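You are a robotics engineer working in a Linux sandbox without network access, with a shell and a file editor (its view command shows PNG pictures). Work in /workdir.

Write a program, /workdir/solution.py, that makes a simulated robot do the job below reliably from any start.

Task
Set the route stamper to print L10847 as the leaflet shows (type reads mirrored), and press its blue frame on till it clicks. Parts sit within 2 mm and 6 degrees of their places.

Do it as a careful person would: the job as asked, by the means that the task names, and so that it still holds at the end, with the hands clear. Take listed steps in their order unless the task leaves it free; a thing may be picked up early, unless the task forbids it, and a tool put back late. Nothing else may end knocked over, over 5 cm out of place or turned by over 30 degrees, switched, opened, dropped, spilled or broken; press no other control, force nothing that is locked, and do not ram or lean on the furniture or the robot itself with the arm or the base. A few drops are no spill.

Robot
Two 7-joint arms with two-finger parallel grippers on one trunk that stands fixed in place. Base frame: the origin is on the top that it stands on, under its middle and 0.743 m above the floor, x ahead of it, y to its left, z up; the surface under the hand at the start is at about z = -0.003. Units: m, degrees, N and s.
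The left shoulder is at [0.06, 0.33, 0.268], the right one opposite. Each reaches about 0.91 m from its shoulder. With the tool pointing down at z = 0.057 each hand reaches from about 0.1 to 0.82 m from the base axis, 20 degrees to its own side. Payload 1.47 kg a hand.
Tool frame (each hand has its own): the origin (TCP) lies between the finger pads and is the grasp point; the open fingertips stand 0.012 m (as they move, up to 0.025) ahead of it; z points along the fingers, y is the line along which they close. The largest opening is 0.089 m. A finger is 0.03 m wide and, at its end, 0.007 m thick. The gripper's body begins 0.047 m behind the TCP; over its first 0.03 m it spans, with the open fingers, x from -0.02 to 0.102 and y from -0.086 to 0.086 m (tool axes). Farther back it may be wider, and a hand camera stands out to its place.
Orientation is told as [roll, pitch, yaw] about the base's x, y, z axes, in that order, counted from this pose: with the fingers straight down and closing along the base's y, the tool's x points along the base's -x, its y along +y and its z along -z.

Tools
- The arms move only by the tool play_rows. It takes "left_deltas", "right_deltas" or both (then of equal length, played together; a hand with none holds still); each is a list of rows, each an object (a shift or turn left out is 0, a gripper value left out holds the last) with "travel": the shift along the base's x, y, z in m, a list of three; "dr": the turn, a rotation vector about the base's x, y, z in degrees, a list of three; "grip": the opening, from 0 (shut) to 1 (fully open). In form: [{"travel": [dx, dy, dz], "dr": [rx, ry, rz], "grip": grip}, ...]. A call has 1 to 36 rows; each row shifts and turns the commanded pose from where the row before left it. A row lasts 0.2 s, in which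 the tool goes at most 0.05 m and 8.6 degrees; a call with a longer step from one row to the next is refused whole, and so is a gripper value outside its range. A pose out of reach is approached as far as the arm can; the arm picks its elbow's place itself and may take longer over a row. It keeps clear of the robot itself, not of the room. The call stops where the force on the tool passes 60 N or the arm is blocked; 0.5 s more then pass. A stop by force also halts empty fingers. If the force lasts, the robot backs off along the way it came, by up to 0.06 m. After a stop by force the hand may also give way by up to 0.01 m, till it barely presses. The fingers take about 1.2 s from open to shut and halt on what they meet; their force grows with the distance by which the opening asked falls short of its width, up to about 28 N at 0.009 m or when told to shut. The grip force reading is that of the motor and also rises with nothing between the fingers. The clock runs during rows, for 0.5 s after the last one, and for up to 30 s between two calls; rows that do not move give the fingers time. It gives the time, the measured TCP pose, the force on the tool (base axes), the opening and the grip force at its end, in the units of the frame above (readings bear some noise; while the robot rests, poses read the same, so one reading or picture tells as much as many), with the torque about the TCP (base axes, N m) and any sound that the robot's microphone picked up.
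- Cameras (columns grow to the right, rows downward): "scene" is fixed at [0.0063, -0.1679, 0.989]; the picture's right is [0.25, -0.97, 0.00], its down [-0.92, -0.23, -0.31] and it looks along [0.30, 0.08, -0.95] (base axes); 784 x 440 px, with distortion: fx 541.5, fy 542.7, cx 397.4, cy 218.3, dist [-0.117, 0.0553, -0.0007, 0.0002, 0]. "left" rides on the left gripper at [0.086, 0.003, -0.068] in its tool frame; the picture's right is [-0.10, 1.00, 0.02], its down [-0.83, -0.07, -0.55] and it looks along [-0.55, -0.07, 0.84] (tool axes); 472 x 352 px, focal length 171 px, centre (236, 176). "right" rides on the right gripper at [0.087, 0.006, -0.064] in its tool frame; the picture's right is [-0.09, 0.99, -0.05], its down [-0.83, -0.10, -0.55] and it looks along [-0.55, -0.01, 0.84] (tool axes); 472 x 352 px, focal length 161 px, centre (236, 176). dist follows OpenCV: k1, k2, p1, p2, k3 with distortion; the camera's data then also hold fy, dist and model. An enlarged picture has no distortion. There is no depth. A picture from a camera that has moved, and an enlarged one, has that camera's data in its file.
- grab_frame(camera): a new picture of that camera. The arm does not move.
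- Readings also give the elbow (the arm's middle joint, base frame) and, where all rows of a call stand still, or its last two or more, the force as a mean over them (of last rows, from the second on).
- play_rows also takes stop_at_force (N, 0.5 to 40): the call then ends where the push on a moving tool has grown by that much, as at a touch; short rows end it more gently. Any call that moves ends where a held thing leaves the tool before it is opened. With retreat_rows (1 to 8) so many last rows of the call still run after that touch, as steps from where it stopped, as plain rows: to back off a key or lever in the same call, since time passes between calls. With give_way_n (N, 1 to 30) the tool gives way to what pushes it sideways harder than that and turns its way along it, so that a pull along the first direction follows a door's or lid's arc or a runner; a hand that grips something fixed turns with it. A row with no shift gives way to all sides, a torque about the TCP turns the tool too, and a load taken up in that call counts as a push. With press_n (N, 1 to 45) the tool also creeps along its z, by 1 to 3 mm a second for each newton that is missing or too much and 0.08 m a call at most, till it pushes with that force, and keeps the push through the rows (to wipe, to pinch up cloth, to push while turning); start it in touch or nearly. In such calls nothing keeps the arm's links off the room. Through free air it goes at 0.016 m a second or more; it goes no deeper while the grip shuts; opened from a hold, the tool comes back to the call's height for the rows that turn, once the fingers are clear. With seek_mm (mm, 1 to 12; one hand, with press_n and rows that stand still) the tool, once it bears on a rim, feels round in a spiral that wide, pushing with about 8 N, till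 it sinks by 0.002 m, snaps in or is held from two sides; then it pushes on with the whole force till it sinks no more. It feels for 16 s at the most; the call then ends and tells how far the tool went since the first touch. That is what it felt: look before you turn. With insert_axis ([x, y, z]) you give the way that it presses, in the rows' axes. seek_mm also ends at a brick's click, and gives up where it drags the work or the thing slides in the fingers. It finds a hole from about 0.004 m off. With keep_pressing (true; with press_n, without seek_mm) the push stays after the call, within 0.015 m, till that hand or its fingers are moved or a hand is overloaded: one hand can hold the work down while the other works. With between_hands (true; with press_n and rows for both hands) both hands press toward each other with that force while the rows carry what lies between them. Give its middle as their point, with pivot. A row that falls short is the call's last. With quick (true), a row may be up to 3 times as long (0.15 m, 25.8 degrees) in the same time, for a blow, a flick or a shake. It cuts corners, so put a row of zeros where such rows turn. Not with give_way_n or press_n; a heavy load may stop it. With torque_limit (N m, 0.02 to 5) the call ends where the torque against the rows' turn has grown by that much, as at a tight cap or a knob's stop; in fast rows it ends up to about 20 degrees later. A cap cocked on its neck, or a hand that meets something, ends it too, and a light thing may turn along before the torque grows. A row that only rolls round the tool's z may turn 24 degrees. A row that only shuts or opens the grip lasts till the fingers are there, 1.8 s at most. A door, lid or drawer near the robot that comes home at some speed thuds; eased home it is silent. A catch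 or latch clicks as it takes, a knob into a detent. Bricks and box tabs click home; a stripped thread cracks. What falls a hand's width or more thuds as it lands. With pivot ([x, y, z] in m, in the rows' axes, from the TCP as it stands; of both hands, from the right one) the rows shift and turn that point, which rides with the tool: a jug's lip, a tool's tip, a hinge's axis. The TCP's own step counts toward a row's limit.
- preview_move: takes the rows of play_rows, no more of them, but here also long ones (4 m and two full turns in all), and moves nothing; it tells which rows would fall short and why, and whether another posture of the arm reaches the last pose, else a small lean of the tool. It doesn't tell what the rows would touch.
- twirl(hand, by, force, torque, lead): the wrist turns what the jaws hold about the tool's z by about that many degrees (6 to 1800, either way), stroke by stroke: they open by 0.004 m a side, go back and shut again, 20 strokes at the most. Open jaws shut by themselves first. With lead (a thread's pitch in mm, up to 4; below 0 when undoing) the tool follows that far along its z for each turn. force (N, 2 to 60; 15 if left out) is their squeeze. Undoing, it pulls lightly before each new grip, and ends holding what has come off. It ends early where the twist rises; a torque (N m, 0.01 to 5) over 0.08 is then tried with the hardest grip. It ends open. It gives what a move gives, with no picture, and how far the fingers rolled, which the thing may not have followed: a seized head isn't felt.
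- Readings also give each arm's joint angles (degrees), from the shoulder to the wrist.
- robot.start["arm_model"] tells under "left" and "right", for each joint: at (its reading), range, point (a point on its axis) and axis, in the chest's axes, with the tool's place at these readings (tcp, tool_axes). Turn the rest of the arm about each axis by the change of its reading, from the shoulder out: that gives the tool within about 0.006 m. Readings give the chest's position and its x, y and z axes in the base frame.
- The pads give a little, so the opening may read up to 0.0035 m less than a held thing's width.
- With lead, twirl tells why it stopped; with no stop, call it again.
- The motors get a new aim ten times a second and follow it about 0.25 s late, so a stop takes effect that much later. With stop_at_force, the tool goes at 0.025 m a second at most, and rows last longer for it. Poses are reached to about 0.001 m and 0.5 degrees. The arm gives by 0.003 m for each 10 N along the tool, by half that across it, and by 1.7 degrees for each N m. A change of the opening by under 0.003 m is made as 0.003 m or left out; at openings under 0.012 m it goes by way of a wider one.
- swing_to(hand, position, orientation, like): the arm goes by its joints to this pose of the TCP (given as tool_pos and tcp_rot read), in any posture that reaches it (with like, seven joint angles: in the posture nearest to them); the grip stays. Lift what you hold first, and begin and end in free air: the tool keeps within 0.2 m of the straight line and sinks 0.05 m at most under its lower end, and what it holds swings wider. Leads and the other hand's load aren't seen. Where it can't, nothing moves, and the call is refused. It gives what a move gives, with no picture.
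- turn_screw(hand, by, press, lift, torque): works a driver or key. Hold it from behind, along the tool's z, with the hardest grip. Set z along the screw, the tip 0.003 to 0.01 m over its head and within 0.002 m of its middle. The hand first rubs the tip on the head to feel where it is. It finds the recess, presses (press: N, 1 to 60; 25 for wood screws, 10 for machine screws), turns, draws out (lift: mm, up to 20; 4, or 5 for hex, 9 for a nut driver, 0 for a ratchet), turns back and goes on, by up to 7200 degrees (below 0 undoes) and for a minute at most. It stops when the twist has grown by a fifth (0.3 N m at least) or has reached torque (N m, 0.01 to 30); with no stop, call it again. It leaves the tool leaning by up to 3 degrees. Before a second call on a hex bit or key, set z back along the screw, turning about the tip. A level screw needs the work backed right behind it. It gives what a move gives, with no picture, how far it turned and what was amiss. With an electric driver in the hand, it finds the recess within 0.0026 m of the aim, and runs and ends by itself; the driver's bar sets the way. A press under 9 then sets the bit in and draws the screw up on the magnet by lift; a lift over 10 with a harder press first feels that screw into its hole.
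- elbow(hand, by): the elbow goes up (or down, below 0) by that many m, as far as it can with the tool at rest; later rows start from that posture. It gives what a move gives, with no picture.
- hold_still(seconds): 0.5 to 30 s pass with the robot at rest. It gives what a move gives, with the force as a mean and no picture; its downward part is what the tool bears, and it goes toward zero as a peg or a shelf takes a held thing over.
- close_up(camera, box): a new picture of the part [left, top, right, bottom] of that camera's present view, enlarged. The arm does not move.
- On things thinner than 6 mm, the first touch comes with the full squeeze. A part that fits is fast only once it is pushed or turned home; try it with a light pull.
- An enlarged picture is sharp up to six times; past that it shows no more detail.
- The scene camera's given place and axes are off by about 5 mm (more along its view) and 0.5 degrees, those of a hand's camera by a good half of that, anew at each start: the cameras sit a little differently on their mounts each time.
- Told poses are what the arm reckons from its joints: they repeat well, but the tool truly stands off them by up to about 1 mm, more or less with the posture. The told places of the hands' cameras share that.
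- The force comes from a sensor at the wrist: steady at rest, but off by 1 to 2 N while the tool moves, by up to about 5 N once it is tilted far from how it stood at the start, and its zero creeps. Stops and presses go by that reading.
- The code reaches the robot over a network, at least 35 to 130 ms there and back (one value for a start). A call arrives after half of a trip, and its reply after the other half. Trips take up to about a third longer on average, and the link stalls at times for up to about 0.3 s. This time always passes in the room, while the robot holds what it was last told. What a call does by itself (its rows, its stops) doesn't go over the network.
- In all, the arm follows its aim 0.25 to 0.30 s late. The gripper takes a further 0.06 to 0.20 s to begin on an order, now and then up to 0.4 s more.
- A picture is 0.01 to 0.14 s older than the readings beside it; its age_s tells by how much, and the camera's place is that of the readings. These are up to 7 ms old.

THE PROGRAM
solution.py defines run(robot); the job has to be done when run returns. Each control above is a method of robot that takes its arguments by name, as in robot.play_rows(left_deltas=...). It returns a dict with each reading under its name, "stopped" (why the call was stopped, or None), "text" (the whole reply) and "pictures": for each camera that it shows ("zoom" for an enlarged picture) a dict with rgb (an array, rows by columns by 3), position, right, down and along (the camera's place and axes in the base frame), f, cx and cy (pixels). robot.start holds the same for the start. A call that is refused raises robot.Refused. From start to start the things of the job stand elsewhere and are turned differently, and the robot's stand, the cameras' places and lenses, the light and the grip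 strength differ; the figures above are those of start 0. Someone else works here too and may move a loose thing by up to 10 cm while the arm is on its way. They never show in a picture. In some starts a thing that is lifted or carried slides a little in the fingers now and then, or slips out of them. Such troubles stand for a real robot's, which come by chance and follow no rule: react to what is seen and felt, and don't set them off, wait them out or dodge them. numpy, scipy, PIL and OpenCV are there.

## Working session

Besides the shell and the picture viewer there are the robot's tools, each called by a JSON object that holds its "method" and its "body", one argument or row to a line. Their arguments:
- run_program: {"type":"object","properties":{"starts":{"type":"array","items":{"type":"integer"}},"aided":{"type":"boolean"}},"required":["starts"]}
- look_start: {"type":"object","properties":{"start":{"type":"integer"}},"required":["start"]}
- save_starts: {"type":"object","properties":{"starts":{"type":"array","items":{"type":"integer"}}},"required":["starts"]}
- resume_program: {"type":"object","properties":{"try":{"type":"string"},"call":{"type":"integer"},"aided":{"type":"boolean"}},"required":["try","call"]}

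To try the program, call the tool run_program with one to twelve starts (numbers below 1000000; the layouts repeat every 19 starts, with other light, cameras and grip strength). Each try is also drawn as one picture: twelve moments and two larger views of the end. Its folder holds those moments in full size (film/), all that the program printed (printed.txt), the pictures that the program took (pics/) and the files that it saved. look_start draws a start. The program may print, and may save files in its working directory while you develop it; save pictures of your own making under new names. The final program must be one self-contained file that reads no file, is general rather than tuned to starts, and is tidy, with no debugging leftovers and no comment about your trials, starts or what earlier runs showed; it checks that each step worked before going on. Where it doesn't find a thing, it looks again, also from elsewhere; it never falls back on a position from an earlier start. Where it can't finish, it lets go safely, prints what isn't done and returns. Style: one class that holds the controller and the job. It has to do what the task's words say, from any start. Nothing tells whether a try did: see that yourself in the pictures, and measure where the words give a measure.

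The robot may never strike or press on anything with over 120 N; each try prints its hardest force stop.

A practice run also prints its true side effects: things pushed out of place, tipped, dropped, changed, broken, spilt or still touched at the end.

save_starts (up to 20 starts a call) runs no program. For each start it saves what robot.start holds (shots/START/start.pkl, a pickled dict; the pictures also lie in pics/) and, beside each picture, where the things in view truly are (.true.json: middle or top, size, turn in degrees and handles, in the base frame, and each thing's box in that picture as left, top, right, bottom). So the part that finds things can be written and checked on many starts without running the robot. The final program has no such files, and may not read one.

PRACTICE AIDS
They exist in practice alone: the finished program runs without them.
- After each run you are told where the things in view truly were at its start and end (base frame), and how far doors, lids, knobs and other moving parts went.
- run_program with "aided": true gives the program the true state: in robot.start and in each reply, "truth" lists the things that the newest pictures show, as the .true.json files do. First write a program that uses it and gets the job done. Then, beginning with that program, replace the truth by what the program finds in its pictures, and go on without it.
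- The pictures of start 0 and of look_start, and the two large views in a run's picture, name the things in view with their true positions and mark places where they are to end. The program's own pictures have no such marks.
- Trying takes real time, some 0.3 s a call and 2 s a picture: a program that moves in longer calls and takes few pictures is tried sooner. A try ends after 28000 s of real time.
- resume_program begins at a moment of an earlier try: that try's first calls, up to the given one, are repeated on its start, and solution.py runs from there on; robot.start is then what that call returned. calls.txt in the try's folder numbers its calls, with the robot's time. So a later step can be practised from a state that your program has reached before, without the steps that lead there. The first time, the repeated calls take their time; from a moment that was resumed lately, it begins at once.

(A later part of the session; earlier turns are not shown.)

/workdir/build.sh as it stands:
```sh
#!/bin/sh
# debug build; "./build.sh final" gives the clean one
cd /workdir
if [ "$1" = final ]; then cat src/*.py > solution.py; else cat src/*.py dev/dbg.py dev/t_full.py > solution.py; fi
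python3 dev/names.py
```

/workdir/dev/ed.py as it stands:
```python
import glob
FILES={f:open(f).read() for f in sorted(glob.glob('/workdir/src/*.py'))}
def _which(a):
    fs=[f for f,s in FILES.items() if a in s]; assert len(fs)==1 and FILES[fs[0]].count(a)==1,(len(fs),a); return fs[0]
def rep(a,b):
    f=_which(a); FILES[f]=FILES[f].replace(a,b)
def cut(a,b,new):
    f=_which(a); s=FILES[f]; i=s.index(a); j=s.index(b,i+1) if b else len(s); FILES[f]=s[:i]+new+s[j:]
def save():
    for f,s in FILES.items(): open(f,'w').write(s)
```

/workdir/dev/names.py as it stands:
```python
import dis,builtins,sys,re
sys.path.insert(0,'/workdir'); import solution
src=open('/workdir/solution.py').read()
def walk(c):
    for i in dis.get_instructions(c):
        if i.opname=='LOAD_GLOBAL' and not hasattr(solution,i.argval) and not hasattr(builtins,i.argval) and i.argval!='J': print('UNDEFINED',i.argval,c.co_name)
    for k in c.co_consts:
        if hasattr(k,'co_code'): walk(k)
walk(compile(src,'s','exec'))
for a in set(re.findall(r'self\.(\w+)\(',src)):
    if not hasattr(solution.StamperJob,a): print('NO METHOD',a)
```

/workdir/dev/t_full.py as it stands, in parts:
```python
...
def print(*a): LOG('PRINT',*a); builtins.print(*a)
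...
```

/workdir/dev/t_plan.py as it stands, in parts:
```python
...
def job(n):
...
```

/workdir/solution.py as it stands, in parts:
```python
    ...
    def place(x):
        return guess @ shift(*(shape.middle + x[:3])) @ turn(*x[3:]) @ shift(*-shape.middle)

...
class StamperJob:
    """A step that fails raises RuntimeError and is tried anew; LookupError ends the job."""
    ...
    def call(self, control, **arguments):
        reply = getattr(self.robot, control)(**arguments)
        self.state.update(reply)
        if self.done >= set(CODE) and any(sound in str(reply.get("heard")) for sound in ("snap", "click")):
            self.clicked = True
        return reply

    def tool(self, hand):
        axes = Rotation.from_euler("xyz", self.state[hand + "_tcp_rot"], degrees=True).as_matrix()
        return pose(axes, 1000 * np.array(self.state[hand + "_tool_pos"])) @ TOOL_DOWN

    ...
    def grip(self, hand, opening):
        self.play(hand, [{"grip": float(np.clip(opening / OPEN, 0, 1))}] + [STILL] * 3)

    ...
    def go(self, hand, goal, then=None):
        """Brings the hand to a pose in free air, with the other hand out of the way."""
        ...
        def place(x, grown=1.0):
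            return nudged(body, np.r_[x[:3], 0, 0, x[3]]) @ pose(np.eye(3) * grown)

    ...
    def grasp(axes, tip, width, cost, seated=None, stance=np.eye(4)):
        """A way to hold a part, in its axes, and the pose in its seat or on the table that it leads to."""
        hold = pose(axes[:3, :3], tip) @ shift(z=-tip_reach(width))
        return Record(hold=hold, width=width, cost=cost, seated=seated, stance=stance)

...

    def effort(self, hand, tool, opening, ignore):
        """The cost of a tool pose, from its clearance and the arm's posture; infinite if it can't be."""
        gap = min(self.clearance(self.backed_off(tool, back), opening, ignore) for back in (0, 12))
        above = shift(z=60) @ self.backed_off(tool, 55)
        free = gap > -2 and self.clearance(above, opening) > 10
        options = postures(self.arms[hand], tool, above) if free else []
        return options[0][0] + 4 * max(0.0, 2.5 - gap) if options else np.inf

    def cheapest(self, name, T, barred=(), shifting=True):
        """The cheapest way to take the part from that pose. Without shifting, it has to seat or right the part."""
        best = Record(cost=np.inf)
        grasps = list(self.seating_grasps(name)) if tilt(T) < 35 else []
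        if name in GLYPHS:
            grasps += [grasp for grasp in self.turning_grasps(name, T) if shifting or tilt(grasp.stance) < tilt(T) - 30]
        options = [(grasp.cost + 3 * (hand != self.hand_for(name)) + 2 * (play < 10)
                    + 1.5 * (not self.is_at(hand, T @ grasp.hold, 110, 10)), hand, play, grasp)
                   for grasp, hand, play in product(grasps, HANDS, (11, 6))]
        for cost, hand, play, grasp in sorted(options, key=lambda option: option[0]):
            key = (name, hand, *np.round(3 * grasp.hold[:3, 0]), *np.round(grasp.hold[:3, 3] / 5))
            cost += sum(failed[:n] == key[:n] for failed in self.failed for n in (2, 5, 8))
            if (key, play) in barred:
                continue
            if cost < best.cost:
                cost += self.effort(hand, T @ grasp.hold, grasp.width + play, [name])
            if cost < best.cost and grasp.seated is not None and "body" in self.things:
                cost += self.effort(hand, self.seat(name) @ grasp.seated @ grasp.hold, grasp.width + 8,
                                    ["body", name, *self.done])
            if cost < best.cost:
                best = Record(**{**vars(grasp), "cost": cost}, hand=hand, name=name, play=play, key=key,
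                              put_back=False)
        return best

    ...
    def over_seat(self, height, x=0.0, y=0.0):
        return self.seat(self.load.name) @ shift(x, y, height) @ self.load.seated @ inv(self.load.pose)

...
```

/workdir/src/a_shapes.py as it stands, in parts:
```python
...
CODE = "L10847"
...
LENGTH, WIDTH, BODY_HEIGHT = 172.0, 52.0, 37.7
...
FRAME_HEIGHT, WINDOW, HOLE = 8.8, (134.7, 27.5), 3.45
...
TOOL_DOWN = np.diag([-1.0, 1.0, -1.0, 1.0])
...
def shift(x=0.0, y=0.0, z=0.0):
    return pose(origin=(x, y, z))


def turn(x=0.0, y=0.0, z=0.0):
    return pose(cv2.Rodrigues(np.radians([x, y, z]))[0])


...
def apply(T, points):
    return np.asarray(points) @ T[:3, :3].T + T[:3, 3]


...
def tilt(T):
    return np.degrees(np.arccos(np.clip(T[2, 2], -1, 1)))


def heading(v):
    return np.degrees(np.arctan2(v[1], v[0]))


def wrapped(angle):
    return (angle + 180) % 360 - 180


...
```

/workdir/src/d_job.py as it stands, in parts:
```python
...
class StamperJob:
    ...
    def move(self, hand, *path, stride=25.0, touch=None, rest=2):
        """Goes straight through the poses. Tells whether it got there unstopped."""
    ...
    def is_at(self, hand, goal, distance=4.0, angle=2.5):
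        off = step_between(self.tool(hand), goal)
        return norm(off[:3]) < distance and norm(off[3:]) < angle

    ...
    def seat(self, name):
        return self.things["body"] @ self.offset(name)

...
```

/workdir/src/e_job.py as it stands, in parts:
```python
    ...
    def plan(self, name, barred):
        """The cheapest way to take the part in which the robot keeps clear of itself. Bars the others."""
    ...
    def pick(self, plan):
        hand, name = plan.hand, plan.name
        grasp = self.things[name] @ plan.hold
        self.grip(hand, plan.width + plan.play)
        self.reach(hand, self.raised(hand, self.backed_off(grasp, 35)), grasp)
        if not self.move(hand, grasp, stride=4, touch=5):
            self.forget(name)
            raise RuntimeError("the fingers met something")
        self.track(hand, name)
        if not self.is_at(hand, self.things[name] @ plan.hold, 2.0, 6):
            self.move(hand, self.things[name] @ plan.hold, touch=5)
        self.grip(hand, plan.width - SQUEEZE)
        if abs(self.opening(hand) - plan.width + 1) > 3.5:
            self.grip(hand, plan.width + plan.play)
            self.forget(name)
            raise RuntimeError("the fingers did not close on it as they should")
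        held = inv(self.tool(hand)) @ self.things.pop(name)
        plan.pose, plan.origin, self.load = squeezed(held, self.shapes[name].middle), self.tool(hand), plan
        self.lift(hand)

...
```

```bash
cd /workdir && grep -n "^def " src/b_vision.py src/a_shapes.py | cut -c1-110 | tr '\n' ';' | sed 's/src\/._[a-z]*.py://g'; echo; sed -n '/^def fit(/,/^def red_blobs/p' src/b_vision.py | head -75; sed -n '/^def top_view/,/^def match_leaflet/p' src/b_vision.py
```

```text
3:def project(view, points):;8:def pixels_of(view, points):;12:def rays_of(view, pixels):;17:def point_at_height(view, pixel, z):;22:def pixels_per_mm(view, point):;26:def in_picture(view, pixels, margin=3):;30:def in_sight(view, points, screens=(), margin=3):;38:def sample(image, pixels):;44:def ramp(value, low, high):;48:def shade(rgb, tone):;52:def blueness(rgb):;56:def darkness(rgb):;65:def top_view(view, z):;72:def match_outline(view, feature, z, rings):;93:def match_leaflet(views, z, xs, ys, yaws, inset):;115:def visible_edges(view, shape, T, screens):;133:def find_edges(view, pixel, normal, tone, reach):;151:def fit(sightings, spread, reaches):;187:def fit_pose(views, shape, guess, spread, reaches, screens=()):;198:def best_fit(fits):;209:def red_blobs(view):;225:def shows_face(view, T):;230:def silhouette(part, to_pixels, size):;238:def signature(mask, points, to_pixels):;247:def facing(direction):;253:def glyph_gallery(shapes):;268:def guess_blocks(view, blob, gallery, table):;290:def overlap(view, shape, T, blob):;44:def pose(axes=np.eye(3), origin=(0, 0, 0)):;50:def shift(x=0.0, y=0.0, z=0.0):;54:def turn(x=0.0, y=0.0, z=0.0):;58:def nudged(T, step):;63:def apply(T, points):;67:def unit(v):;71:def dot(a, b):;75:def turn_between(A, B):;79:def step_between(A, B):;83:def tilt(T):;87:def heading(v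):;91:def wrapped(angle):;95:def levelled(T):;100:def squeezed(T, middle):;107:def tool_pose(position, yaw, pitch=0.0):;113:def rectangle(length, width, x=0.0, y=0.0):;117:def arc(x, y, rx, ry, start, end, count):;122:def ellipse(x, y, rx, ry, count=16):;150:def prism(rings, z0, z1, edges="", tone=PLAIN, bevel=0.0):;156:def box(x0, x1, y0, y1, z0, z1):;160:def edge_samples(part, spacing):;182:def make_shape(parts, scale=1.0, spacing=1.5):;207:def part_shapes(scale):;228:def tip_reach(opening):;234:def hand_shape(opening, whole=True):;248:def finger_shape():;261:def finger_poses(opening):;265:def hidden_by(shape, T, points, eye):;284:def distance_to(shape, T, points):;
def fit(sightings, spread, reaches):
    """Finds the parameters x (about 0 +- spread) that lay the shapes' edges onto the pictures'.

    A sighting is (view, shape, place, screens), where place(x) is the shape's pose as that view
    sees it. Edges are sought within each of the reaches (mm) in turn. Gives x and the shares of
    the coloured edges and of all edges that are matched.
    """
    spread = np.array(spread, float)
    x = np.zeros(len(spread))
    for reach in reaches:
        rows = []
        for view, shape, place, screens in sightings:
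            T = place(x)
            point, pixel, normal, tone = visible_edges(view, shape, T, screens)
            if len(point) < 8:
                continue
            density = pixels_per_mm(view, apply(T, point.mean(0)))
            offset, sure = find_edges(view, pixel, normal, tone, max(2.0, reach * density))
            slopes = [dot(pixels_of(view, apply(place(x + step), point)) - pixel, normal) / 1e-3
                      for step in 1e-3 * np.eye(len(x))]
            tolerance = max(0.7, 0.4 * reach * density)
            rows.append(np.c_[offset / tolerance, sure, tone.any(1), np.transpose(slopes) / tolerance])
        if not rows:
            return x, 0.0, 0.0
        rows = np.vstack(rows)
        offset, sure, coloured, slopes = rows[:, 0], rows[:, 1], rows[:, 2], rows[:, 3:]
        step = np.zeros(len(x))
        for softness in (9, 4, 2, 1, 1, 1):
            weight = sure * (1 + coloured) / (1 + (offset - slopes @ step) ** 2 / softness) ** 2
            step = np.linalg.solve(slopes.T @ (slopes * weight[:, None]) + np.diag(spread ** -2),
                                   slopes.T @ (weight * offset) - x / spread ** 2)
        x = x + step
    matched = ramp(sure, 0, 0.3) * ramp(np.abs(offset - slopes @ step), 1.5, 0.5)
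    return x, matched @ coloured / max(coloured.sum(), 15), matched.mean()


def fit_pose(views, shape, guess, spread, reaches, screens=()):
    """Refines a pose. The spread is that of shifts and turns along the shape's own axes."""
    def place(x):
        return guess @ shift(*(shape.middle + x[:3])) @ turn(*x[3:]) @ shift(*-shape.middle)

    x, coloured, matched = fit([(view, shape, place, screens) for view in views], spread, reaches)
    averted = all(shows_face(view, place(x)) < 0.15 for view in views)  # then the outline has to do
    return Record(pose=place(x), coloured=coloured, matched=matched, score=(coloured + 3 * matched) / 4,
                  good=coloured > 0.6 and matched > 0.5 or averted and matched > 0.7)


def best_fit(fits):
    return max(fits, key=lambda found: found.score, default=None)


# ---------------------------------------------------------------- reading the type

RADII = np.linspace(0.1, 2.0, 14)
ANGLES = np.arange(72) * 5.0
POLAR = RADII[:, None, None] * np.c_[np.cos(np.radians(ANGLES)), np.sin(np.radians(ANGLES))]


def red_blobs(view):
def top_view(view, z):
    """The picture laid onto the level z, and which cells of that map it shows."""
    points = np.dstack([MAP_GRID, np.full(MAP_GRID.shape[:2], z)])
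    seen = in_sight(view, points.reshape(-1, 3)).reshape(points.shape[:2])
    return sample(view.image, pixels_of(view, points)), seen


def match_outline(view, feature, z, rings):
    """Poses on the level z where the outline is filled by the feature, the best ones first."""
    rgb, seen = top_view(view, z)
    evidence, yaws = np.float32((feature(rgb) - 0.3) * seen), range(0, 360, 4)
    half = int(norm(np.vstack(rings), axis=1).max() / MAP_CELL) + 10
    scores = []
    for yaw in yaws:
        inside = np.zeros((2 * half + 1,) * 2, np.float32)
        cv2.fillPoly(inside, [np.int32(np.round(ring @ turn(z=yaw)[:2, :2].T / MAP_CELL + half))
                              for ring in rings], 1)
        around = cv2.dilate(inside, cv2.getStructuringElement(cv2.MORPH_ELLIPSE, (15, 15))) - inside
        scores.append(cv2.filter2D(evidence, -1, inside / inside.sum() - around / around.sum(),
                                   borderType=cv2.BORDER_CONSTANT))
    best, which, found = np.max(scores, 0), np.argmax(scores, 0), []
    while len(found) < 4 and best.max() > 0.2:
        cell = np.unravel_index(best.argmax(), best.shape)
        found.append(shift(*MAP_GRID[cell], z) @ turn(z=yaws[which[cell]]))
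        best[norm(MAP_GRID - MAP_GRID[cell], axis=2) < 70] = 0
    return found


def match_leaflet(views, z, xs, ys, yaws, inset):
```

```bash
cd /workdir && cp -r src /tmp/src_039 && mkdir -p v && cat src/*.py > v/sol_039.py && python3 - <<'E'
exec(open('/workdir/dev/ed.py').read())
rep('''    def effort(self, hand, tool, opening, ignore):''','''    def rail_grasps(self):
        """Holds on one rail of the frame, by which it can be taken to a free place."""
        width = self.scale * (WIDTH - WINDOW[1]) / 2
        for x, side, flip in product((0, 20, -20, 40, -40), (1, -1), (0, 180)):
            tip = (x, side * (self.scale * WIDTH - width) / 2, 2.0)
            yield self.grasp(turn(z=flip) @ TOOL_DOWN, tip, width, 12 + abs(x) / 20)

    def effort(self, hand, tool, opening, ignore):''')
rep('''if shifting or tilt(grasp.stance) < tilt(T) - 30]
''','''if shifting or tilt(grasp.stance) < tilt(T) - 30]
        elif shifting:
            grasps += self.rail_grasps()
''')
save()
E
cat > dev/t_stressf.py <<'E'

_vs=StamperJob.view_seat; DROPPED=[]; RNG=[]
def view_seat(self,height):
    load=self.load
    if load.name=='frame' and len(DROPPED)<4 and height>25:
        DROPPED.append(1)
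        if not RNG: RNG.append(np.random.default_rng(int(self.scale*1e6)))
        r=RNG[0]
        goal=self.over_seat(height,r.uniform(-10,10),r.choice([-1,1])*r.uniform(5,62))@turn(z=r.uniform(-6,6))
        if self.go(load.hand,goal):
            self.grip(load.hand,load.width+8); o=self.call('hold_still',seconds=1.0)
            self.load,self.last_seen[load.name]=None,self.tool(load.hand)[:3,3]
            o=self.call('grab_frame',camera=load.hand)
            for t in o['truth']:
                if 'frame' in t['name']:
                    print('TRUE',apply(inv(self.things['body']),1000*np.array(t['centre'])).round(),round(wrapped(t['yaw']-heading(self.things['body'][:3,0]))),t['tilt'])
            raise RuntimeError('TEST DROP')
    return _vs(self,height)
StamperJob.view_seat=view_seat
E
cat dev/t_full.py; ./build.sh && cat dev/t_stressf.py >> solution.py; sed -n '/^def squeezed/,/^def tool_pose/p;/^def levelled/,/^def squeezed/p' src/a_shapes.py
```

```text
trace('spot_body','spot_frame','read_block','study_body','fit_part','plan','free_place','forget','is_seated','view_seat','try_part','glide')
_cl=StamperJob.check_load
def cl(self):
    _cl(self); l=self.load; LOG('   load',FMT((TOOL_DOWN@l.pose)[:3,3]),FMT(turn_between(TOOL_DOWN@inv(l.hold),TOOL_DOWN@l.pose)))
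StamperJob.check_load=cl
_is=StamperJob.is_seated
def iss(self,n):
    E=inv(self.seat(n))@self.things[n]
    if norm(E[:3,3])<20: LOG('   SEAT',n,FMT(E[:3,3]),FMT(turn_between(np.eye(4),E)))
    return _is(self,n)
StamperJob.is_seated=iss
import builtins
def print(*a): LOG('PRINT',*a); builtins.print(*a)
def main(robot):
    global J
    J=StamperJob(robot); J.run(); LOG('scale',J.scale*172,'table',J.table)
run=wrap(main)
def levelled(T):
    """T turned by the shortest way till its z points up."""
    return nudged(T, np.r_[0, 0, 0, unit(np.cross(T[:3, 2], UP)) * tilt(T)])


def squeezed(T, middle):
def squeezed(T, middle):
    """A part's pose in tool axes once the pads have centred it and turned it square to them."""
    axis = T[:3, np.abs(T[1, :3]).argmax()]
    T = nudged(T @ shift(*middle), np.r_[0, 0, 0, np.degrees(np.cross(axis, (0, np.sign(axis[1]), 0)))])
    return shift(y=-T[1, 3]) @ T @ shift(*-middle)


def tool_pose(position, yaw, pitch=0.0):
```

{"method": "run_program", "body": {
  "starts": [570016,570003,570010,570004],
  "aided": true
}}

```text
start 570016: the program ran to its end; ended at 1087 s after 1305 calls; force stops 0; side effects: none; picture: runs/041_start570016/film.png
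truly, at the start (base frame, m): route stamper body middle [0.258, -0.041, 0.02], turned -77.0 degrees; figure four type block middle [0.261, 0.297, 0.021], turned 70.0 degrees; figure zero type block middle [0.199, 0.288, 0.021], turned -80.0 degrees; figure seven type block middle [0.254, 0.23, 0.021], turned 5.0 degrees; figure one type block middle [0.153, 0.212, 0.021], turned -163.0 degrees; letter l type block middle [0.34, 0.197, 0.021], turned 96.0 degrees; figure eight type block middle [0.366, 0.127, 0.012], turned -63.0 degrees; blue locking frame middle [0.342, -0.267, 0.014], turned -6.0 degrees; route stamper leaflet middle [0.55, 0.036, 0.129], turned -75.0 degrees; figure six type block middle [0.275, 0.154, 0.021], turned -76.0 degrees; frame rest middle [0.347, -0.248, 0.005], turned -76.0 degrees; figure three type block middle [0.33, 0.233, 0.021], turned -73.0 degrees; type board middle [0.257, 0.211, 0.0], turned -73.0 degrees; letter h type block middle [0.185, 0.189, 0.021], turned -73.0 degrees
truly, at the end (base frame, m): route stamper body middle [0.257, -0.039, 0.02], turned -77.0 degrees; figure four type block middle [0.25, -0.004, 0.037], turned -77.0 degrees; figure zero type block middle [0.26, -0.05, 0.037], turned 103.0 degrees; figure seven type block middle [0.244, 0.019, 0.037], turned -77.0 degrees; figure one type block middle [0.265, -0.074, 0.037], turned 103.0 degrees; letter l type block middle [0.271, -0.097, 0.037], turned -77.0 degrees; figure eight type block middle [0.255, -0.028, 0.037], turned -77.0 degrees; blue locking frame middle [0.302, -0.029, 0.02], turned 103.0 degrees; route stamper leaflet middle [0.55, 0.036, 0.129], turned -75.0 degrees; figure six type block middle [0.275, 0.154, 0.021], turned -76.0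 degrees; frame rest middle [0.347, -0.248, 0.005], turned -76.0 degrees; letter h type block middle [0.185, 0.189, 0.021], turned -73.0 degrees; figure three type block middle [0.33, 0.233, 0.021], turned -73.0 degrees; type board middle [0.257, 0.211, 0.0], turned -73.0 degrees
Setback with block 1: it slipped out of the fingers.
Setback with block 1: it is not where it was seen.
Setback with block 1: it is not where it was seen.
Setback with block 7: it is not where it was seen.
Setback with the frame: it slipped out of the fingers.
TRUE [ -6. -63. -34.] -177 0
TRUE [224.  40. -30.] 1 0
Setback with the frame: TEST DROP.
Setback with the frame: the fingers met something.
Setback with the frame: the fingers met something.
Setback with the frame: the fingers met something.
Setback with the frame: it slipped out of the fingers.
Setback with the frame: the fingers met something.
TRUE [  5. -87. -34.] 177 180
TRUE [224.  40. -30.] 1 0
Setback with the frame: TEST DROP.
TRUE [ -0.  45. -15.] 180 130
TRUE [224.  40. -30.] 1 0
Setback with the frame: TEST DROP.
Setback with the frame: there is no way to take it.
Setback with the frame: there is no way to take it.
Setback with the frame: there is no way to take it.
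Setback with the frame: there is no way to take it.
Setback with the frame: there is no way to take it.
Setback with the frame: there is no way to take it.
Stopped: the frame could not be set. Not set: the frame.

start 570003: the program ran to its end; ended at 654 s after 594 calls; force stops 0; side effects: none; picture: runs/041_start570003/film.png
truly, at the start (base frame, m): route stamper body middle [0.325, -0.055, 0.019], turned -95.0 degrees; figure four type block middle [0.215, 0.224, 0.02], turned 148.0 degrees; figure zero type block middle [0.226, 0.084, 0.02], turned 16.0 degrees; figure seven type block middle [0.299, 0.241, 0.02], turned 83.0 degrees; figure one type block middle [0.317, 0.174, 0.02], turned 90.0 degrees; letter l type block middle [0.4, 0.251, 0.02], turned 52.0 degrees; figure eight type block middle [0.414, 0.117, 0.02], turned -64.0 degrees; blue locking frame middle [0.324, -0.272, 0.018], turned -88.0 degrees; route stamper leaflet middle [0.566, 0.02, 0.129], turned -81.0 degrees; figure three type block middle [0.384, 0.187, 0.02], turned -81.0 degrees; figure six type block middle [0.317, 0.123, 0.02], turned -84.0 degrees; letter h type block middle [0.233, 0.164, 0.02], turned -81.0 degrees; type board middle [0.308, 0.176, 0.001], turned -81.0 degrees; frame rest middle [0.324, -0.272, 0.005], turned -88.0 degrees
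truly, at the end (base frame, m): route stamper body middle [0.325, -0.056, 0.019], turned -95.0 degrees; figure four type block middle [0.328, -0.023, 0.035], turned -95.0 degrees; figure zero type block middle [0.324, -0.067, 0.035], turned 85.0 degrees; figure seven type block middle [0.33, -0.001, 0.035], turned -95.0 degrees; figure one type block middle [0.322, -0.089, 0.035], turned -95.0 degrees; letter l type block middle [0.321, -0.111, 0.035], turned -95.0 degrees; figure eight type block middle [0.326, -0.045, 0.035], turned -95.0 degrees; blue locking frame middle [0.284, -0.057, 0.019], turned 85.0 degrees; figure six type block middle [0.317, 0.123, 0.02], turned -84.0 degrees; letter h type block middle [0.233, 0.164, 0.02], turned -81.0 degrees; route stamper leaflet middle [0.566, 0.02, 0.129], turned -81.0 degrees; frame rest middle [0.324, -0.272, 0.005], turned -88.0 degrees; type board middle [0.308, 0.176, 0.001], turned -81.0 degrees; figure three type block middle [0.384, 0.187, 0.02], turned -81.0 degrees
TRUE [ -7. -59. -32.] 4 0
TRUE [215.  18. -28.] 7 0
Setback with the frame: TEST DROP.
Setback with the frame: the fingers met something.
Setback with the frame: the fingers met something.
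Setback with the frame: the fingers met something.
TRUE [  0. -58. -32.] -3 0
TRUE [215.  18. -28.] 7 0
Setback with the frame: TEST DROP.
TRUE [  5. -41. -14.] -180 54
TRUE [215.  18. -28.] 7 0
Setback with the frame: TEST DROP.
Setback with the frame: there is no way to take it.
Setback with the frame: there is no way to take it.
Setback with the frame: there is no way to take it.
Setback with the frame: there is no way to take it.
Setback with the frame: there is no way to take it.
Setback with the frame: there is no way to take it.
Setback with the frame: there is no way to take it.
Stopped: the frame could not be set. Not set: the frame.

start 570010: the program ran to its end; ended at 455 s after 490 calls; force stops 0; side effects: none; picture: runs/041_start570010/film.png
truly, at the start (base frame, m): route stamper body middle [0.305, -0.079, 0.019], turned 93.0 degrees; figure four type block middle [0.337, 0.13, 0.019], turned 65.0 degrees; figure zero type block middle [0.378, 0.22, 0.019], turned 22.0 degrees; figure seven type block middle [0.243, 0.048, 0.011], turned 27.0 degrees; figure one type block middle [0.293, 0.1, 0.019], turned -71.0 degrees; letter l type block middle [0.336, 0.211, 0.019], turned 27.0 degrees; figure eight type block middle [0.424, 0.037, 0.011], turned 89.0 degrees; blue locking frame middle [0.357, -0.36, 0.018], turned -83.0 degrees; route stamper leaflet middle [0.615, -0.027, 0.129], turned -76.0 degrees; figure three type block middle [0.415, 0.154, 0.019], turned -83.0 degrees; figure six type block middle [0.356, 0.091, 0.019], turned -86.0 degrees; type board middle [0.349, 0.146, 0.0], turned -83.0 degrees; letter h type block middle [0.282, 0.137, 0.019], turned -83.0 degrees; frame rest middle [0.357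, -0.36, 0.004], turned -83.0 degrees
truly, at the end (base frame, m): route stamper body middle [0.306, -0.079, 0.019], turned 94.0 degrees; figure four type block middle [0.304, -0.046, 0.035], turned -86.0 degrees; figure zero type block middle [0.306, -0.09, 0.035], turned 94.0 degrees; figure seven type block middle [0.303, -0.023, 0.035], turned -86.0 degrees; figure one type block middle [0.309, -0.112, 0.035], turned 94.0 degrees; letter l type block middle [0.31, -0.135, 0.035], turned -86.0 degrees; figure eight type block middle [0.305, -0.068, 0.035], turned -86.0 degrees; blue locking frame middle [0.306, -0.079, 0.039], turned -86.0 degrees; figure six type block middle [0.356, 0.091, 0.019], turned -86.0 degrees; letter h type block middle [0.282, 0.137, 0.019], turned -83.0 degrees; type board middle [0.349, 0.146, 0.0], turned -83.0 degrees; figure three type block middle [0.415, 0.154, 0.019], turned -83.0 degrees; route stamper leaflet middle [0.615, -0.027, 0.129], turned -76.0 degrees; frame rest middle [0.357, -0.36, 0.004], turned -83.0 degrees
Setback with block L: it is not where it was seen.
TRUE [  7.  96. -33.] -179 180
TRUE [283.  33. -29.] 3 0
Setback with the frame: TEST DROP.
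TRUE [  -5. -101.  -33.] 170 0
TRUE [283.  33. -29.] 3 0
Setback with the frame: TEST DROP.
TRUE [ -8.  58. -33.] 1 0
TRUE [283.  33. -29.] 3 0
Setback with the frame: TEST DROP.
TRUE [ -3.  74. -33.] 9 0
TRUE [283.  33. -29.] 3 0
Setback with the frame: TEST DROP.
The stamper is set to print L10847 and its frame has clicked on.

start 570004: the program ran to its end; ended at 558 s after 533 calls; force stops 0; side effects: none; picture: runs/041_start570004/film.png
truly, at the start (base frame, m): route stamper body middle [0.363, -0.074, 0.012], turned -125.0 degrees; figure four type block middle [0.206, 0.212, 0.013], turned 112.0 degrees; figure zero type block middle [0.394, 0.132, 0.013], turned 98.0 degrees; figure seven type block middle [0.432, 0.089, 0.013], turned 152.0 degrees; figure one type block middle [0.257, 0.217, 0.013], turned -64.0 degrees; letter l type block middle [0.224, 0.101, 0.013], turned 12.0 degrees; figure eight type block middle [0.381, 0.245, 0.013], turned -115.0 degrees; blue locking frame middle [0.334, -0.327, 0.011], turned 83.0 degrees; route stamper leaflet middle [0.589, -0.039, 0.123], turned -80.0 degrees; figure six type block middle [0.319, 0.107, 0.013], turned -88.0 degrees; figure three type block middle [0.388, 0.174, 0.013], turned -85.0 degrees; type board middle [0.313, 0.167, -0.005], turned -85.0 degrees; letter h type block middle [0.238, 0.16, 0.013], turned -85.0 degrees; frame rest middle [0.343, -0.308, -0.001], turned -74.0 degrees
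truly, at the end (base frame, m): route stamper body middle [0.362, -0.074, 0.012], turned -125.0 degrees; figure four type block middle [0.379, -0.048, 0.027], turned -125.0 degrees; figure zero type block middle [0.355, -0.083, 0.027], turned -125.0 degrees; figure seven type block middle [0.391, -0.031, 0.027], turned -125.0 degrees; figure one type block middle [0.344, -0.1, 0.027], turned 55.0 degrees; letter l type block middle [0.332, -0.117, 0.027], turned -125.0 degrees; figure eight type block middle [0.367, -0.066, 0.027], turned -125.0 degrees; blue locking frame middle [0.362, -0.074, 0.031], turned 55.0 degrees; route stamper leaflet middle [0.589, -0.039, 0.123], turned -80.0 degrees; figure six type block middle [0.319, 0.107, 0.013], turned -88.0 degrees; frame rest middle [0.343, -0.308, -0.001], turned -74.0 degrees; type board middle [0.313, 0.167, -0.005], turned -85.0 degrees; letter h type block middle [0.238, 0.16, 0.013], turned -85.0 degrees
TRUE [ -5.  52. -30.] -177 0
TRUE [203. 118. -26.] 51 0
Setback with the frame: TEST DROP.
Setback with the frame: the fingers met something.
Setback with the frame: the fingers met something.
TRUE [ 13.  55. -30.] 3 0
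TRUE [203. 118. -26.] 51 0
Setback with the frame: TEST DROP.
TRUE [ -7.  76. -30.] 6 180
TRUE [203. 118. -26.] 51 0
Setback with the frame: TEST DROP.
TRUE [  4.  66. -30.] 0 0
TRUE [203. 118. -26.] 51 0
Setback with the frame: TEST DROP.
The stamper is set to print L10847 and its frame has clicked on.
```

```bash
cd /workdir && python3 - <<'E'
import pickle,numpy as np,cv2,glob
ims=[]
for run in ['041_start570010','041_start570004','041_start570016']:
    s,log=pickle.load(open(f'runs/{run}/rec.pkl','rb'))
    got={}
    for i,(n,k,o) in enumerate(log):
        if isinstance(o,dict) and n=='close_up':
            for t in o.get('truth') or []:
                if t['name']=='blue locking frame' and t['centre'][2]<0.025 and t['tilt'] in(0,180):
                    im=cv2.imdecode(o['pictures']['zoom']['rgb'],1)
                    f=im.astype(float); blue=((f[...,2]>1.5*f[...,0])&(f[...,2]>30)).mean()
                    if blue>got.get(t['tilt'],(0,))[0]: got[t['tilt']]=(blue,i,im)
    print(run,{k:v[:2] for k,v in got.items()})
    ims.append(np.hstack([cv2.resize(got[k][2][...,::-1],(640,477)) for k in (0,180)]))
cv2.imwrite('/tmp/a.png',np.clip(np.vstack(ims[:2])*1.5,0,255))
for run in ['030_start102','036_start190006']:
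    s,log=pickle.load(open(f'runs/{run}/rec.pkl','rb')); L=[]
    for i,(n,k,o) in enumerate(log):
        if isinstance(o,dict):
            for t in o.get('truth') or []:
                if t['name']=='blue locking frame' and (not L or L[-1]!=t['tilt']): L.append(t['tilt'])
    print(run,L)
E
```

```text
041_start570010 {0: (np.float64(0.15216318374422189), 355), 180: (np.float64(0.15034548343605547), 344)}
041_start570004 {0: (np.float64(0.15208493836671802), 389), 180: (np.float64(0.15047789869029277), 478)}
041_start570016 {0: (np.float64(0.1586756067026194), 1173), 180: (np.float64(0.14974359591679506), 1250)}
030_start102 [0, 4, 3, 1, 0]
036_start190006 [6, 7, 0, 1, 0][ WARN:0@0.959] global loadsave.cpp:1063 imwrite_ Unsupported depth image for selected encoder is fallbacked to CV_8U.
```

View /tmp/a.png

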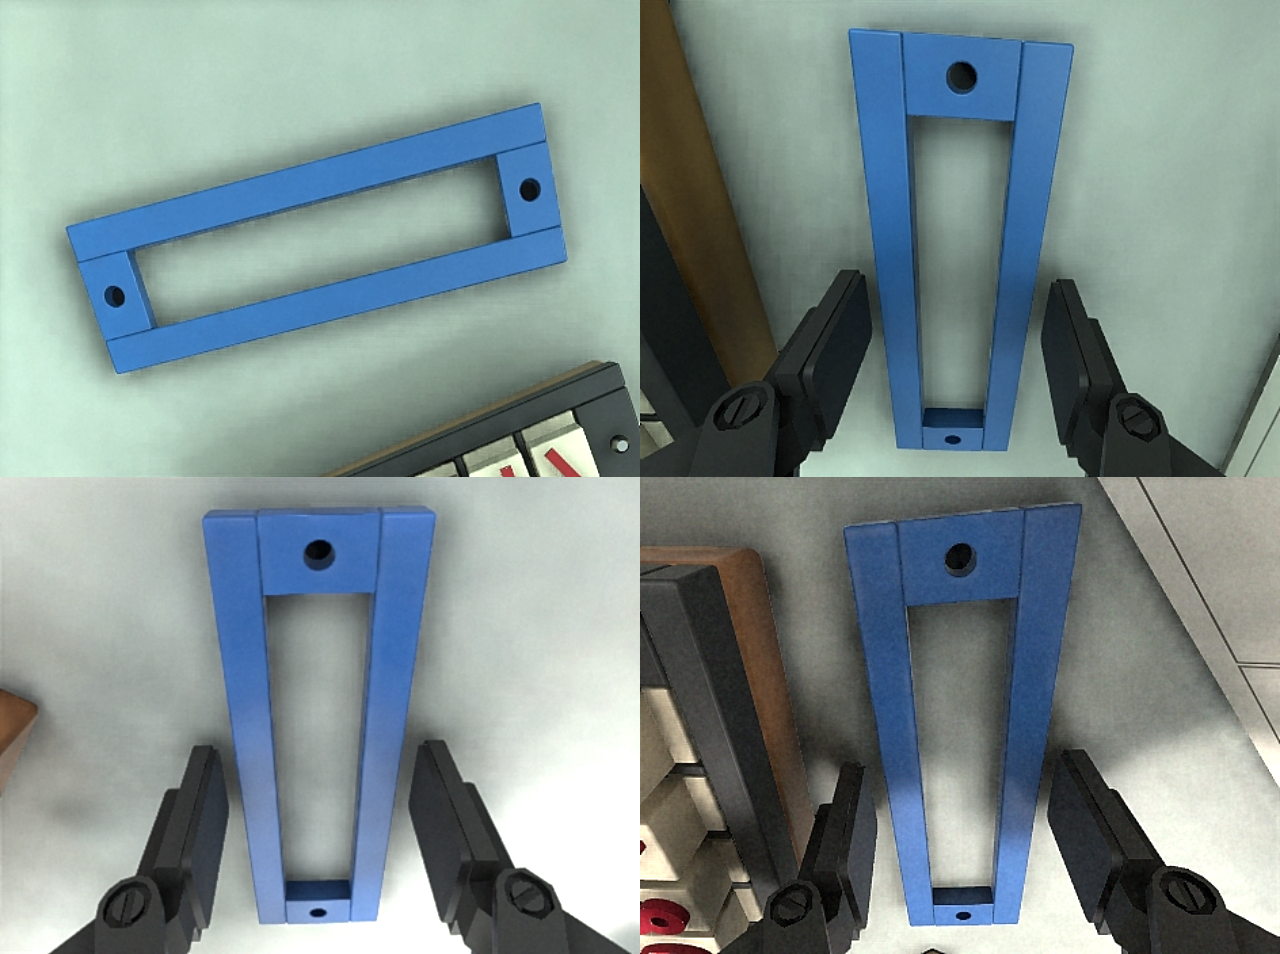

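```bash
cd /workdir && n=$(grep -n "TEST DROP" runs/041_start570003/log.txt | sed -n 3p | cut -d: -f1); grep -n "spot_frame\|forget\|PRINT\|^plan" runs/041_start570003/log.txt | awk -F: -v n=$n '$1>=n' | cut -c1-150 | head -30; n=$(grep -n "TEST DROP" runs/041_start570003/log.txt | sed -n 1p | cut -d: -f1);  grep -n "spot_frame\|PRINT\|^plan\|the force on" runs/041_start570003/log.txt | awk -F: -v n=$n '$1>=n' | cut -c1-170 | head -22; grep -n "TEST DROP" -B3 runs/041_start570010/log.txt | head -5 | cut -c1-100; ./build.sh
```

```text
624:PRINT Setback with the frame: TEST DROP.
637:spot_frame right -> None
649:spot_frame right -> None
666:spot_frame right -> (296.9,-58.4,10.0) yaw 85.0 tilt 15.2
667:forget frame -> None
668:PRINT Setback with the frame: there is no way to take it.
685:spot_frame right -> None
697:spot_frame right -> None
704:spot_frame right -> (287.3,-57.1,16.1) yaw 84.7 tilt 53.8
705:forget frame -> None
706:PRINT Setback with the frame: there is no way to take it.
723:spot_frame right -> None
735:spot_frame right -> None
742:spot_frame right -> (287.4,-56.9,16.2) yaw 84.6 tilt 53.8
743:forget frame -> None
744:PRINT Setback with the frame: there is no way to take it.
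761:spot_frame right -> None
773:spot_frame right -> None
780:spot_frame right -> (287.3,-57.1,16.2) yaw 84.7 tilt 53.8
781:forget frame -> None
782:PRINT Setback with the frame: there is no way to take it.
799:spot_frame right -> None
811:spot_frame right -> None
818:spot_frame right -> (287.2,-56.9,15.9) yaw 84.7 tilt 53.8
819:forget frame -> None
820:PRINT Setback with the frame: there is no way to take it.
837:spot_frame right -> None
849:spot_frame right -> None
856:spot_frame right -> (287.5,-57.1,16.1) yaw 84.7 tilt 53.8
857:forget frame -> None
400:PRINT Setback with the frame: TEST DROP.
408:spot_frame right -> (267.9,-44.3,-2.3) yaw 88.9 tilt 0.0
409:plan frame -> {hold:(0.0,19.4,26.4) yaw 180.0 tilt 180.0 width:11.95 cost:14.76 hand:right name:frame}
418:plan frame -> {hold:(0.0,19.4,26.4) yaw 180.0 tilt 180.0 width:11.95 cost:13.29 hand:right name:frame}
422:  [316] play_rows right 288.9 [0.2456, -0.0439, 0.0228] [-3.3, -1.3, 89.0] [51, 2, 6, 158, -8, 18, 155] F [-0.2, -0.3, 0.8] w 0.0231 stopped in row 19 (right hand): t
424:PRINT Setback with the frame: the fingers met something.
433:spot_frame right -> (268.0,-44.2,-2.4) yaw 88.9 tilt 0.0
435:plan frame -> {hold:(0.0,19.4,26.4) yaw 180.0 tilt 180.0 width:11.95 cost:16.55 hand:left name:frame}
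444:plan frame -> {hold:(0.0,19.4,26.4) yaw 180.0 tilt 180.0 width:11.95 cost:15.07 hand:left name:frame}
448:  [337] play_rows left 318.8 [0.2464, -0.0442, 0.0229] [-2.4, -0.8, 88.9] [60, 13, 4, 140, -8, 26, -20] F [-0.4, -0.2, 0.6] w 0.0224 stopped in row 20 (left hand): th
450:PRINT Setback with the frame: the fingers met something.
460:spot_frame right -> (267.8,-44.3,-2.2) yaw 88.9 tilt 0.0
461:plan frame -> {hold:(0.0,19.4,26.4) yaw -0.0 tilt 180.0 width:11.95 cost:16.56 hand:right name:frame}
469:plan frame -> {hold:(0.0,19.4,26.4) yaw -0.0 tilt 180.0 width:11.95 cost:15.06 hand:right name:frame}
473:  [357] play_rows right 344.4 [0.247, -0.043, 0.022] [0.6, -0.8, -91.2] [54, 3, 3, 155, -3, 22, -29] F [0.3, -0.3, 1.4] w 0.0231 stopped in row 19 (right hand): the f
475:PRINT Setback with the frame: the fingers met something.
484:spot_frame right -> (267.7,-44.2,-2.1) yaw 88.9 tilt 0.0
486:plan frame -> {hold:(0.0,19.4,26.4) yaw -0.0 tilt 180.0 width:11.95 cost:17.77 hand:left name:frame}
494:plan frame -> {hold:(0.0,19.4,26.4) yaw -0.0 tilt 180.0 width:11.95 cost:16.27 hand:left name:frame}
524:spot_frame right -> (150.6,-179.8,-2.3) yaw 0.1 tilt 0.0
526:plan frame -> {hold:(22.0,0.0,24.1) yaw 0.0 tilt 180.0 width:50.71 cost:6.76 hand:left name:frame}
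534:plan frame -> {hold:(22.0,0.0,24.1) yaw 0.0 tilt 180.0 width:50.71 cost:5.26 hand:left name:frame}
418-  [319] play_rows right 267.6 [0.3371, -0.0872, 0.0969] [0.1, 0.0, -87.7] [39, -6, 2, 148, 0, 38
419-PRINT TRUE [  7.  96. -33.] -179 180
420-PRINT TRUE [283.  33. -29.] 3 0
421:PRINT Setback with the frame: TEST DROP.
--
```

```bash
cd /workdir && python3 - <<'E'
exec(open('/workdir/dev/ed.py').read())
cut('''    def rail_grasps(self):''','''    def effort(''','''    def rail_grasps(self, T):
        """Holds on one rail of the frame, by which it can be set down on a free place."""
        width = self.scale * (WIDTH - WINDOW[1]) / 2
        rolls = np.sign(T[2, 1]) * np.array([0, -15, -30] if tilt(T) > 25 else [0])
        for x, side, flip, roll in product((0, 20, -20, 40, -40), (1, -1), (0, 180), rolls):
            axes = turn(x=roll) @ turn(z=flip) @ TOOL_DOWN
            middle = np.array([x, side * (self.scale * WIDTH - width) / 2, self.scale * FRAME_HEIGHT / 2])
            yield self.grasp(axes, middle + 2.5 * axes[:3, 2], width, 9 + abs(x) / 20 + abs(roll) / 10)

''')
rep('grasps += self.rail_grasps()','grasps += self.rail_grasps(T)')
rep('''        if not self.move(hand, grasp, stride=4, touch=5):
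''','''        self.move(hand, grasp, stride=4, touch=5)
        if not self.is_at(hand, grasp):
''')
save()
E
./build.sh; cat > dev/t_lean.py <<'E'
import sys
ARGS=sys.argv[1:]; __name__='x'
exec(open('dev/t_plan.py').read())
for n in range(19):
    J=job(n); J.done=set(CODE); out=[]
    for d in CODE: J.things[d]=J.seat(d)
    for side,a in product((0,180),(0,52,65)):
        B=J.things['body']@turn(z=side); s=J.scale
        foot=s*(26+(37.7/np.tan(np.radians(a)) if a else 54))
        J.things['frame']=B@shift(0,-foot,-37.7*s)@turn(x=a)@shift(y=26*s)
        try: p=J.plan('frame',[]); out.append(f'{a}:{p.hand[0]}{p.cost:.0f}/{180-tilt(p.hold):.0f}')
        except RuntimeError: out.append(f'{a}:NO')
    print(n,*out,flush=True)
E
python3 dev/t_lean.py; grep -n "" runs/041_start570010/calls.txt | sed -n '300,325p' | cut -c1-90
```

```text
0 0:r11/0 52:r11/0 65:r11/0 0:r11/0 52:r11/0 65:r12/15
1 0:r11/0 52:r11/0 65:r11/0 0:l14/0 52:r14/0 65:r14/0
2 0:l14/0 52:l17/30 65:r14/15 0:r11/0 52:r14/30 65:r24/30
3 0:r11/0 52:r14/30 65:NO 0:r11/0 52:r14/30 65:r24/30
4 0:r11/0 52:r11/0 65:r12/15 0:r11/0 52:r14/30 65:r24/30
5 0:r11/0 52:r12/0 65:r12/0 0:r11/0 52:r14/30 65:r23/30
6 0:r11/0 52:r30/30 65:NO 0:r11/0 52:r12/0 65:r12/15
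7 0:l14/0 52:r14/0 65:r15/0 0:r11/0 52:r11/0 65:r11/0
8 0:r11/0 52:r14/30 65:r14/0 0:r11/0 52:r14/30 65:r23/30
9 0:r11/0 52:r13/0 65:r13/0 0:r11/0 52:r14/30 65:r23/30
10 0:r11/0 52:r13/0 65:r13/0 0:r11/0 52:r14/30 65:r22/30
11 0:r11/0 52:r11/0 65:r11/0 0:r11/0 52:r12/0 65:r13/0
12 0:r11/0 52:r11/0 65:r11/0 0:r11/0 52:r12/0 65:r11/0
13 0:r11/0 52:r11/0 65:r12/0 0:r11/0 52:r12/0 65:r13/15
14 0:r11/0 52:r12/0 65:r12/0 0:r11/0 52:r11/0 65:r12/15
15 0:r11/0 52:NO 65:NO 0:r11/0 52:r14/30 65:r22/30
16 0:r11/0 52:r15/0 65:r17/15 0:r11/0 52:r13/15 65:r21/30
17 0:r12/0 52:l17/30 65:r27/30 0:r11/0 52:r11/0 65:r12/15
18 0:r11/0 52:l17/30 65:l18/15 0:r11/0 52:r14/0 65:r14/15
300:300 241.3 s preview_move
301:301 241.3 s preview_move
302:302 243.3 s play_rows
303:303 248.0 s swing_to
304:304 249.6 s play_rows
305:305 249.7 s close_up
306:306 249.8 s close_up
307:307 250.0 s preview_move
308:308 250.0 s preview_move
309:309 250.1 s preview_move
310:310 250.1 s preview_move
311:311 250.2 s preview_move
312:312 251.6 s play_rows
313:313 252.8 s play_rows
314:314 256.1 s play_rows
315:315 256.2 s close_up
316:316 258.3 s play_rows
317:317 259.9 s play_rows
318:318 265.8 s play_rows
319:319 267.6 s play_rows
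320:320 269.1 s hold_still
321:321 269.2 s grab_frame
322:322 269.2 s preview_move
323:323 270.3 s play_rows
324:324 272.4 s swing_to
325:325 272.4 s grab_frame
```

```bash
cd /workdir && grep -h "^plan frame" runs/03[5-9]*/log.txt | sed 's/.*cost:\([0-9.]*\).*/\1/' | sort -n | tail -12 | tr '\n' ' '; echo; for r in 041_start570003 041_start570016; do grep -n "hold_still" -A1 runs/$r/calls.txt | grep grab_frame | cut -d- -f2- | tr '\n' ';'; echo; done
```

```text
7.02 7.02 7.29 7.34 8.52 8.52 8.82 8.84 10.21 10.30 10.33 10.33 
297 262.8 s grab_frame;428 435.4 s grab_frame;487 524.5 s grab_frame;
1090 825.5 s grab_frame;1245 1022.5 s grab_frame;1275 1059.3 s grab_frame;
```

{"method": "resume_program", "body": {
  "try": "041_start570010",
  "call": 323,
  "aided": true
}}

```text
start 570010: the program ran to its end; ended at 396 s after 190 calls; force stops 0; side effects: none; picture: runs/042_start570010/film.png
truly, at the start (base frame, m): route stamper body middle [0.305, -0.079, 0.019], turned 93.0 degrees; figure four type block middle [0.337, 0.13, 0.019], turned 65.0 degrees; figure zero type block middle [0.378, 0.22, 0.019], turned 22.0 degrees; figure seven type block middle [0.243, 0.048, 0.011], turned 27.0 degrees; figure one type block middle [0.293, 0.1, 0.019], turned -71.0 degrees; letter l type block middle [0.336, 0.211, 0.019], turned 27.0 degrees; figure eight type block middle [0.424, 0.037, 0.011], turned 89.0 degrees; blue locking frame middle [0.357, -0.36, 0.018], turned -83.0 degrees; route stamper leaflet middle [0.615, -0.027, 0.129], turned -76.0 degrees; figure three type block middle [0.415, 0.154, 0.019], turned -83.0 degrees; figure six type block middle [0.356, 0.091, 0.019], turned -86.0 degrees; type board middle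 [0.349, 0.146, 0.0], turned -83.0 degrees; letter h type block middle [0.282, 0.137, 0.019], turned -83.0 degrees; frame rest middle [0.357, -0.36, 0.004], turned -83.0 degrees
truly, at the end (base frame, m): route stamper body middle [0.306, -0.08, 0.019], turned 94.0 degrees; figure four type block middle [0.304, -0.046, 0.035], turned -86.0 degrees; figure zero type block middle [0.307, -0.091, 0.035], turned 94.0 degrees; figure seven type block middle [0.302, -0.024, 0.035], turned -86.0 degrees; figure one type block middle [0.308, -0.113, 0.035], turned 94.0 degrees; letter l type block middle [0.309, -0.136, 0.035], turned -86.0 degrees; figure eight type block middle [0.306, -0.068, 0.035], turned -86.0 degrees; blue locking frame middle [0.306, -0.08, 0.039], turned 93.0 degrees; figure six type block middle [0.356, 0.091, 0.019], turned -86.0 degrees; letter h type block middle [0.282, 0.137, 0.019], turned -83.0 degrees; type board middle [0.349, 0.146, 0.0], turned -83.0 degrees; figure three type block middle [0.415, 0.154, 0.019], turned -83.0 degrees; route stamper leaflet middle [0.615, -0.027, 0.129], turned -76.0 degrees; frame rest middle [0.357, -0.36, 0.004], turned -83.0 degrees
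The stamper is set to print L10847 and its frame has clicked on.
```

```bash
cd /workdir && sed -i 's/width, 9 + abs(x) \/ 20 + abs(roll)/width, 11 + abs(x) \/ 20 + abs(roll)/' src/e_job.py && ./build.sh && python3 - <<'E'
import pickle
s,log=pickle.load(open('runs/042_start570010/rec.pkl','rb')); L=[]
for i,(n,k,o) in enumerate(log):
    if isinstance(o,dict):
        if o.get('heard'): L.append(o['heard'])
        for t in o.get('truth') or []:
            if t['name']=='blue locking frame' and (not L or L[-1]!=t['tilt']): L.append(t['tilt'])
print(L)
E
```

```text
[180, 'snap', 180]
```

{"method": "resume_program", "body": {
  "try": "041_start570003",
  "call": 489,
  "aided": true
}}

```text
start 570003: the program ran to its end; ended at 1130 s after 391 calls; force stops 0; side effects: none; picture: runs/043_start570003/film.png
truly, at the start (base frame, m): route stamper body middle [0.325, -0.055, 0.019], turned -95.0 degrees; figure four type block middle [0.215, 0.224, 0.02], turned 148.0 degrees; figure zero type block middle [0.226, 0.084, 0.02], turned 16.0 degrees; figure seven type block middle [0.299, 0.241, 0.02], turned 83.0 degrees; figure one type block middle [0.317, 0.174, 0.02], turned 90.0 degrees; letter l type block middle [0.4, 0.251, 0.02], turned 52.0 degrees; figure eight type block middle [0.414, 0.117, 0.02], turned -64.0 degrees; blue locking frame middle [0.324, -0.272, 0.018], turned -88.0 degrees; route stamper leaflet middle [0.566, 0.02, 0.129], turned -81.0 degrees; figure three type block middle [0.384, 0.187, 0.02], turned -81.0 degrees; figure six type block middle [0.317, 0.123, 0.02], turned -84.0 degrees; letter h type block middle [0.233, 0.164, 0.02], turned -81.0 degrees; type board middle [0.308, 0.176,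 0.001], turned -81.0 degrees; frame rest middle [0.324, -0.272, 0.005], turned -88.0 degrees
truly, at the end (base frame, m): route stamper body middle [0.325, -0.056, 0.019], turned -95.0 degrees; figure four type block middle [0.328, -0.023, 0.035], turned -95.0 degrees; figure zero type block middle [0.324, -0.067, 0.035], turned 85.0 degrees; figure seven type block middle [0.33, -0.001, 0.035], turned -95.0 degrees; figure one type block middle [0.322, -0.089, 0.035], turned -95.0 degrees; letter l type block middle [0.321, -0.111, 0.035], turned -95.0 degrees; figure eight type block middle [0.326, -0.045, 0.035], turned -95.0 degrees; blue locking frame middle [0.284, -0.057, 0.019], turned 85.0 degrees; figure six type block middle [0.317, 0.123, 0.02], turned -84.0 degrees; figure three type block middle [0.384, 0.187, 0.02], turned -81.0 degrees; route stamper leaflet middle [0.566, 0.02, 0.129], turned -81.0 degrees; type board middle [0.308, 0.176, 0.001], turned -81.0 degrees; letter h type block middle [0.233, 0.164, 0.02], turned -81.0 degrees; frame rest middle [0.324, -0.272, 0.005], turned -88.0 degrees
Stopped: the body can't be measured. Not set: block L, block 1, block 0, block 8, block 4, block 7, the frame.
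```

```bash
cd /workdir && python3 - <<'E'
import pickle,numpy as np,glob
for run in sorted(glob.glob('runs/041*')):
    s,log=pickle.load(open(run+'/rec.pkl','rb')); B=None; prev=None
    for i,(n,k,o) in enumerate(log):
        if isinstance(o,dict):
            for t in o.get('truth') or []:
                if t['name']=='route stamper body': B=t
                if t['name']=='blue locking frame':
                    if t['centre'][2]>0.055: prev=t
                    if n=='grab_frame' and log[i-1][0]=='hold_still':
                        a=np.radians(B['yaw']); ny=np.array([-np.sin(a),np.cos(a),0]); f=lambda t: round(1000*ny@(np.array(t['centre'])-B['centre']))
                        print(run[-6:],f(prev),'->',f(t),t['tilt'])
E
```

```text
570003 -55 -> -59 0
570003 -59 -> -57 0
570003 -8 -> -41 54
570004 32 -> 52 0
570004 8 -> 54 0
570004 13 -> 76 180
570004 11 -> 65 0
570010 -31 -> -97 180
570010 13 -> 101 0
570010 -60 -> -59 0
570010 -56 -> -74 0
570016 -56 -> -62 0
570016 -26 -> -86 180
570016 6 -> 46 130
```

```bash
cd /workdir && sed -i 's/r.uniform(5,62)/r.uniform(2,10)/; s/if .frame. in t\[.name.\]:/if "blue" in t["name"]:/' dev/t_stressf.py && ./build.sh && cat dev/t_stressf.py >> solution.py
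```

```text
(no output)
```

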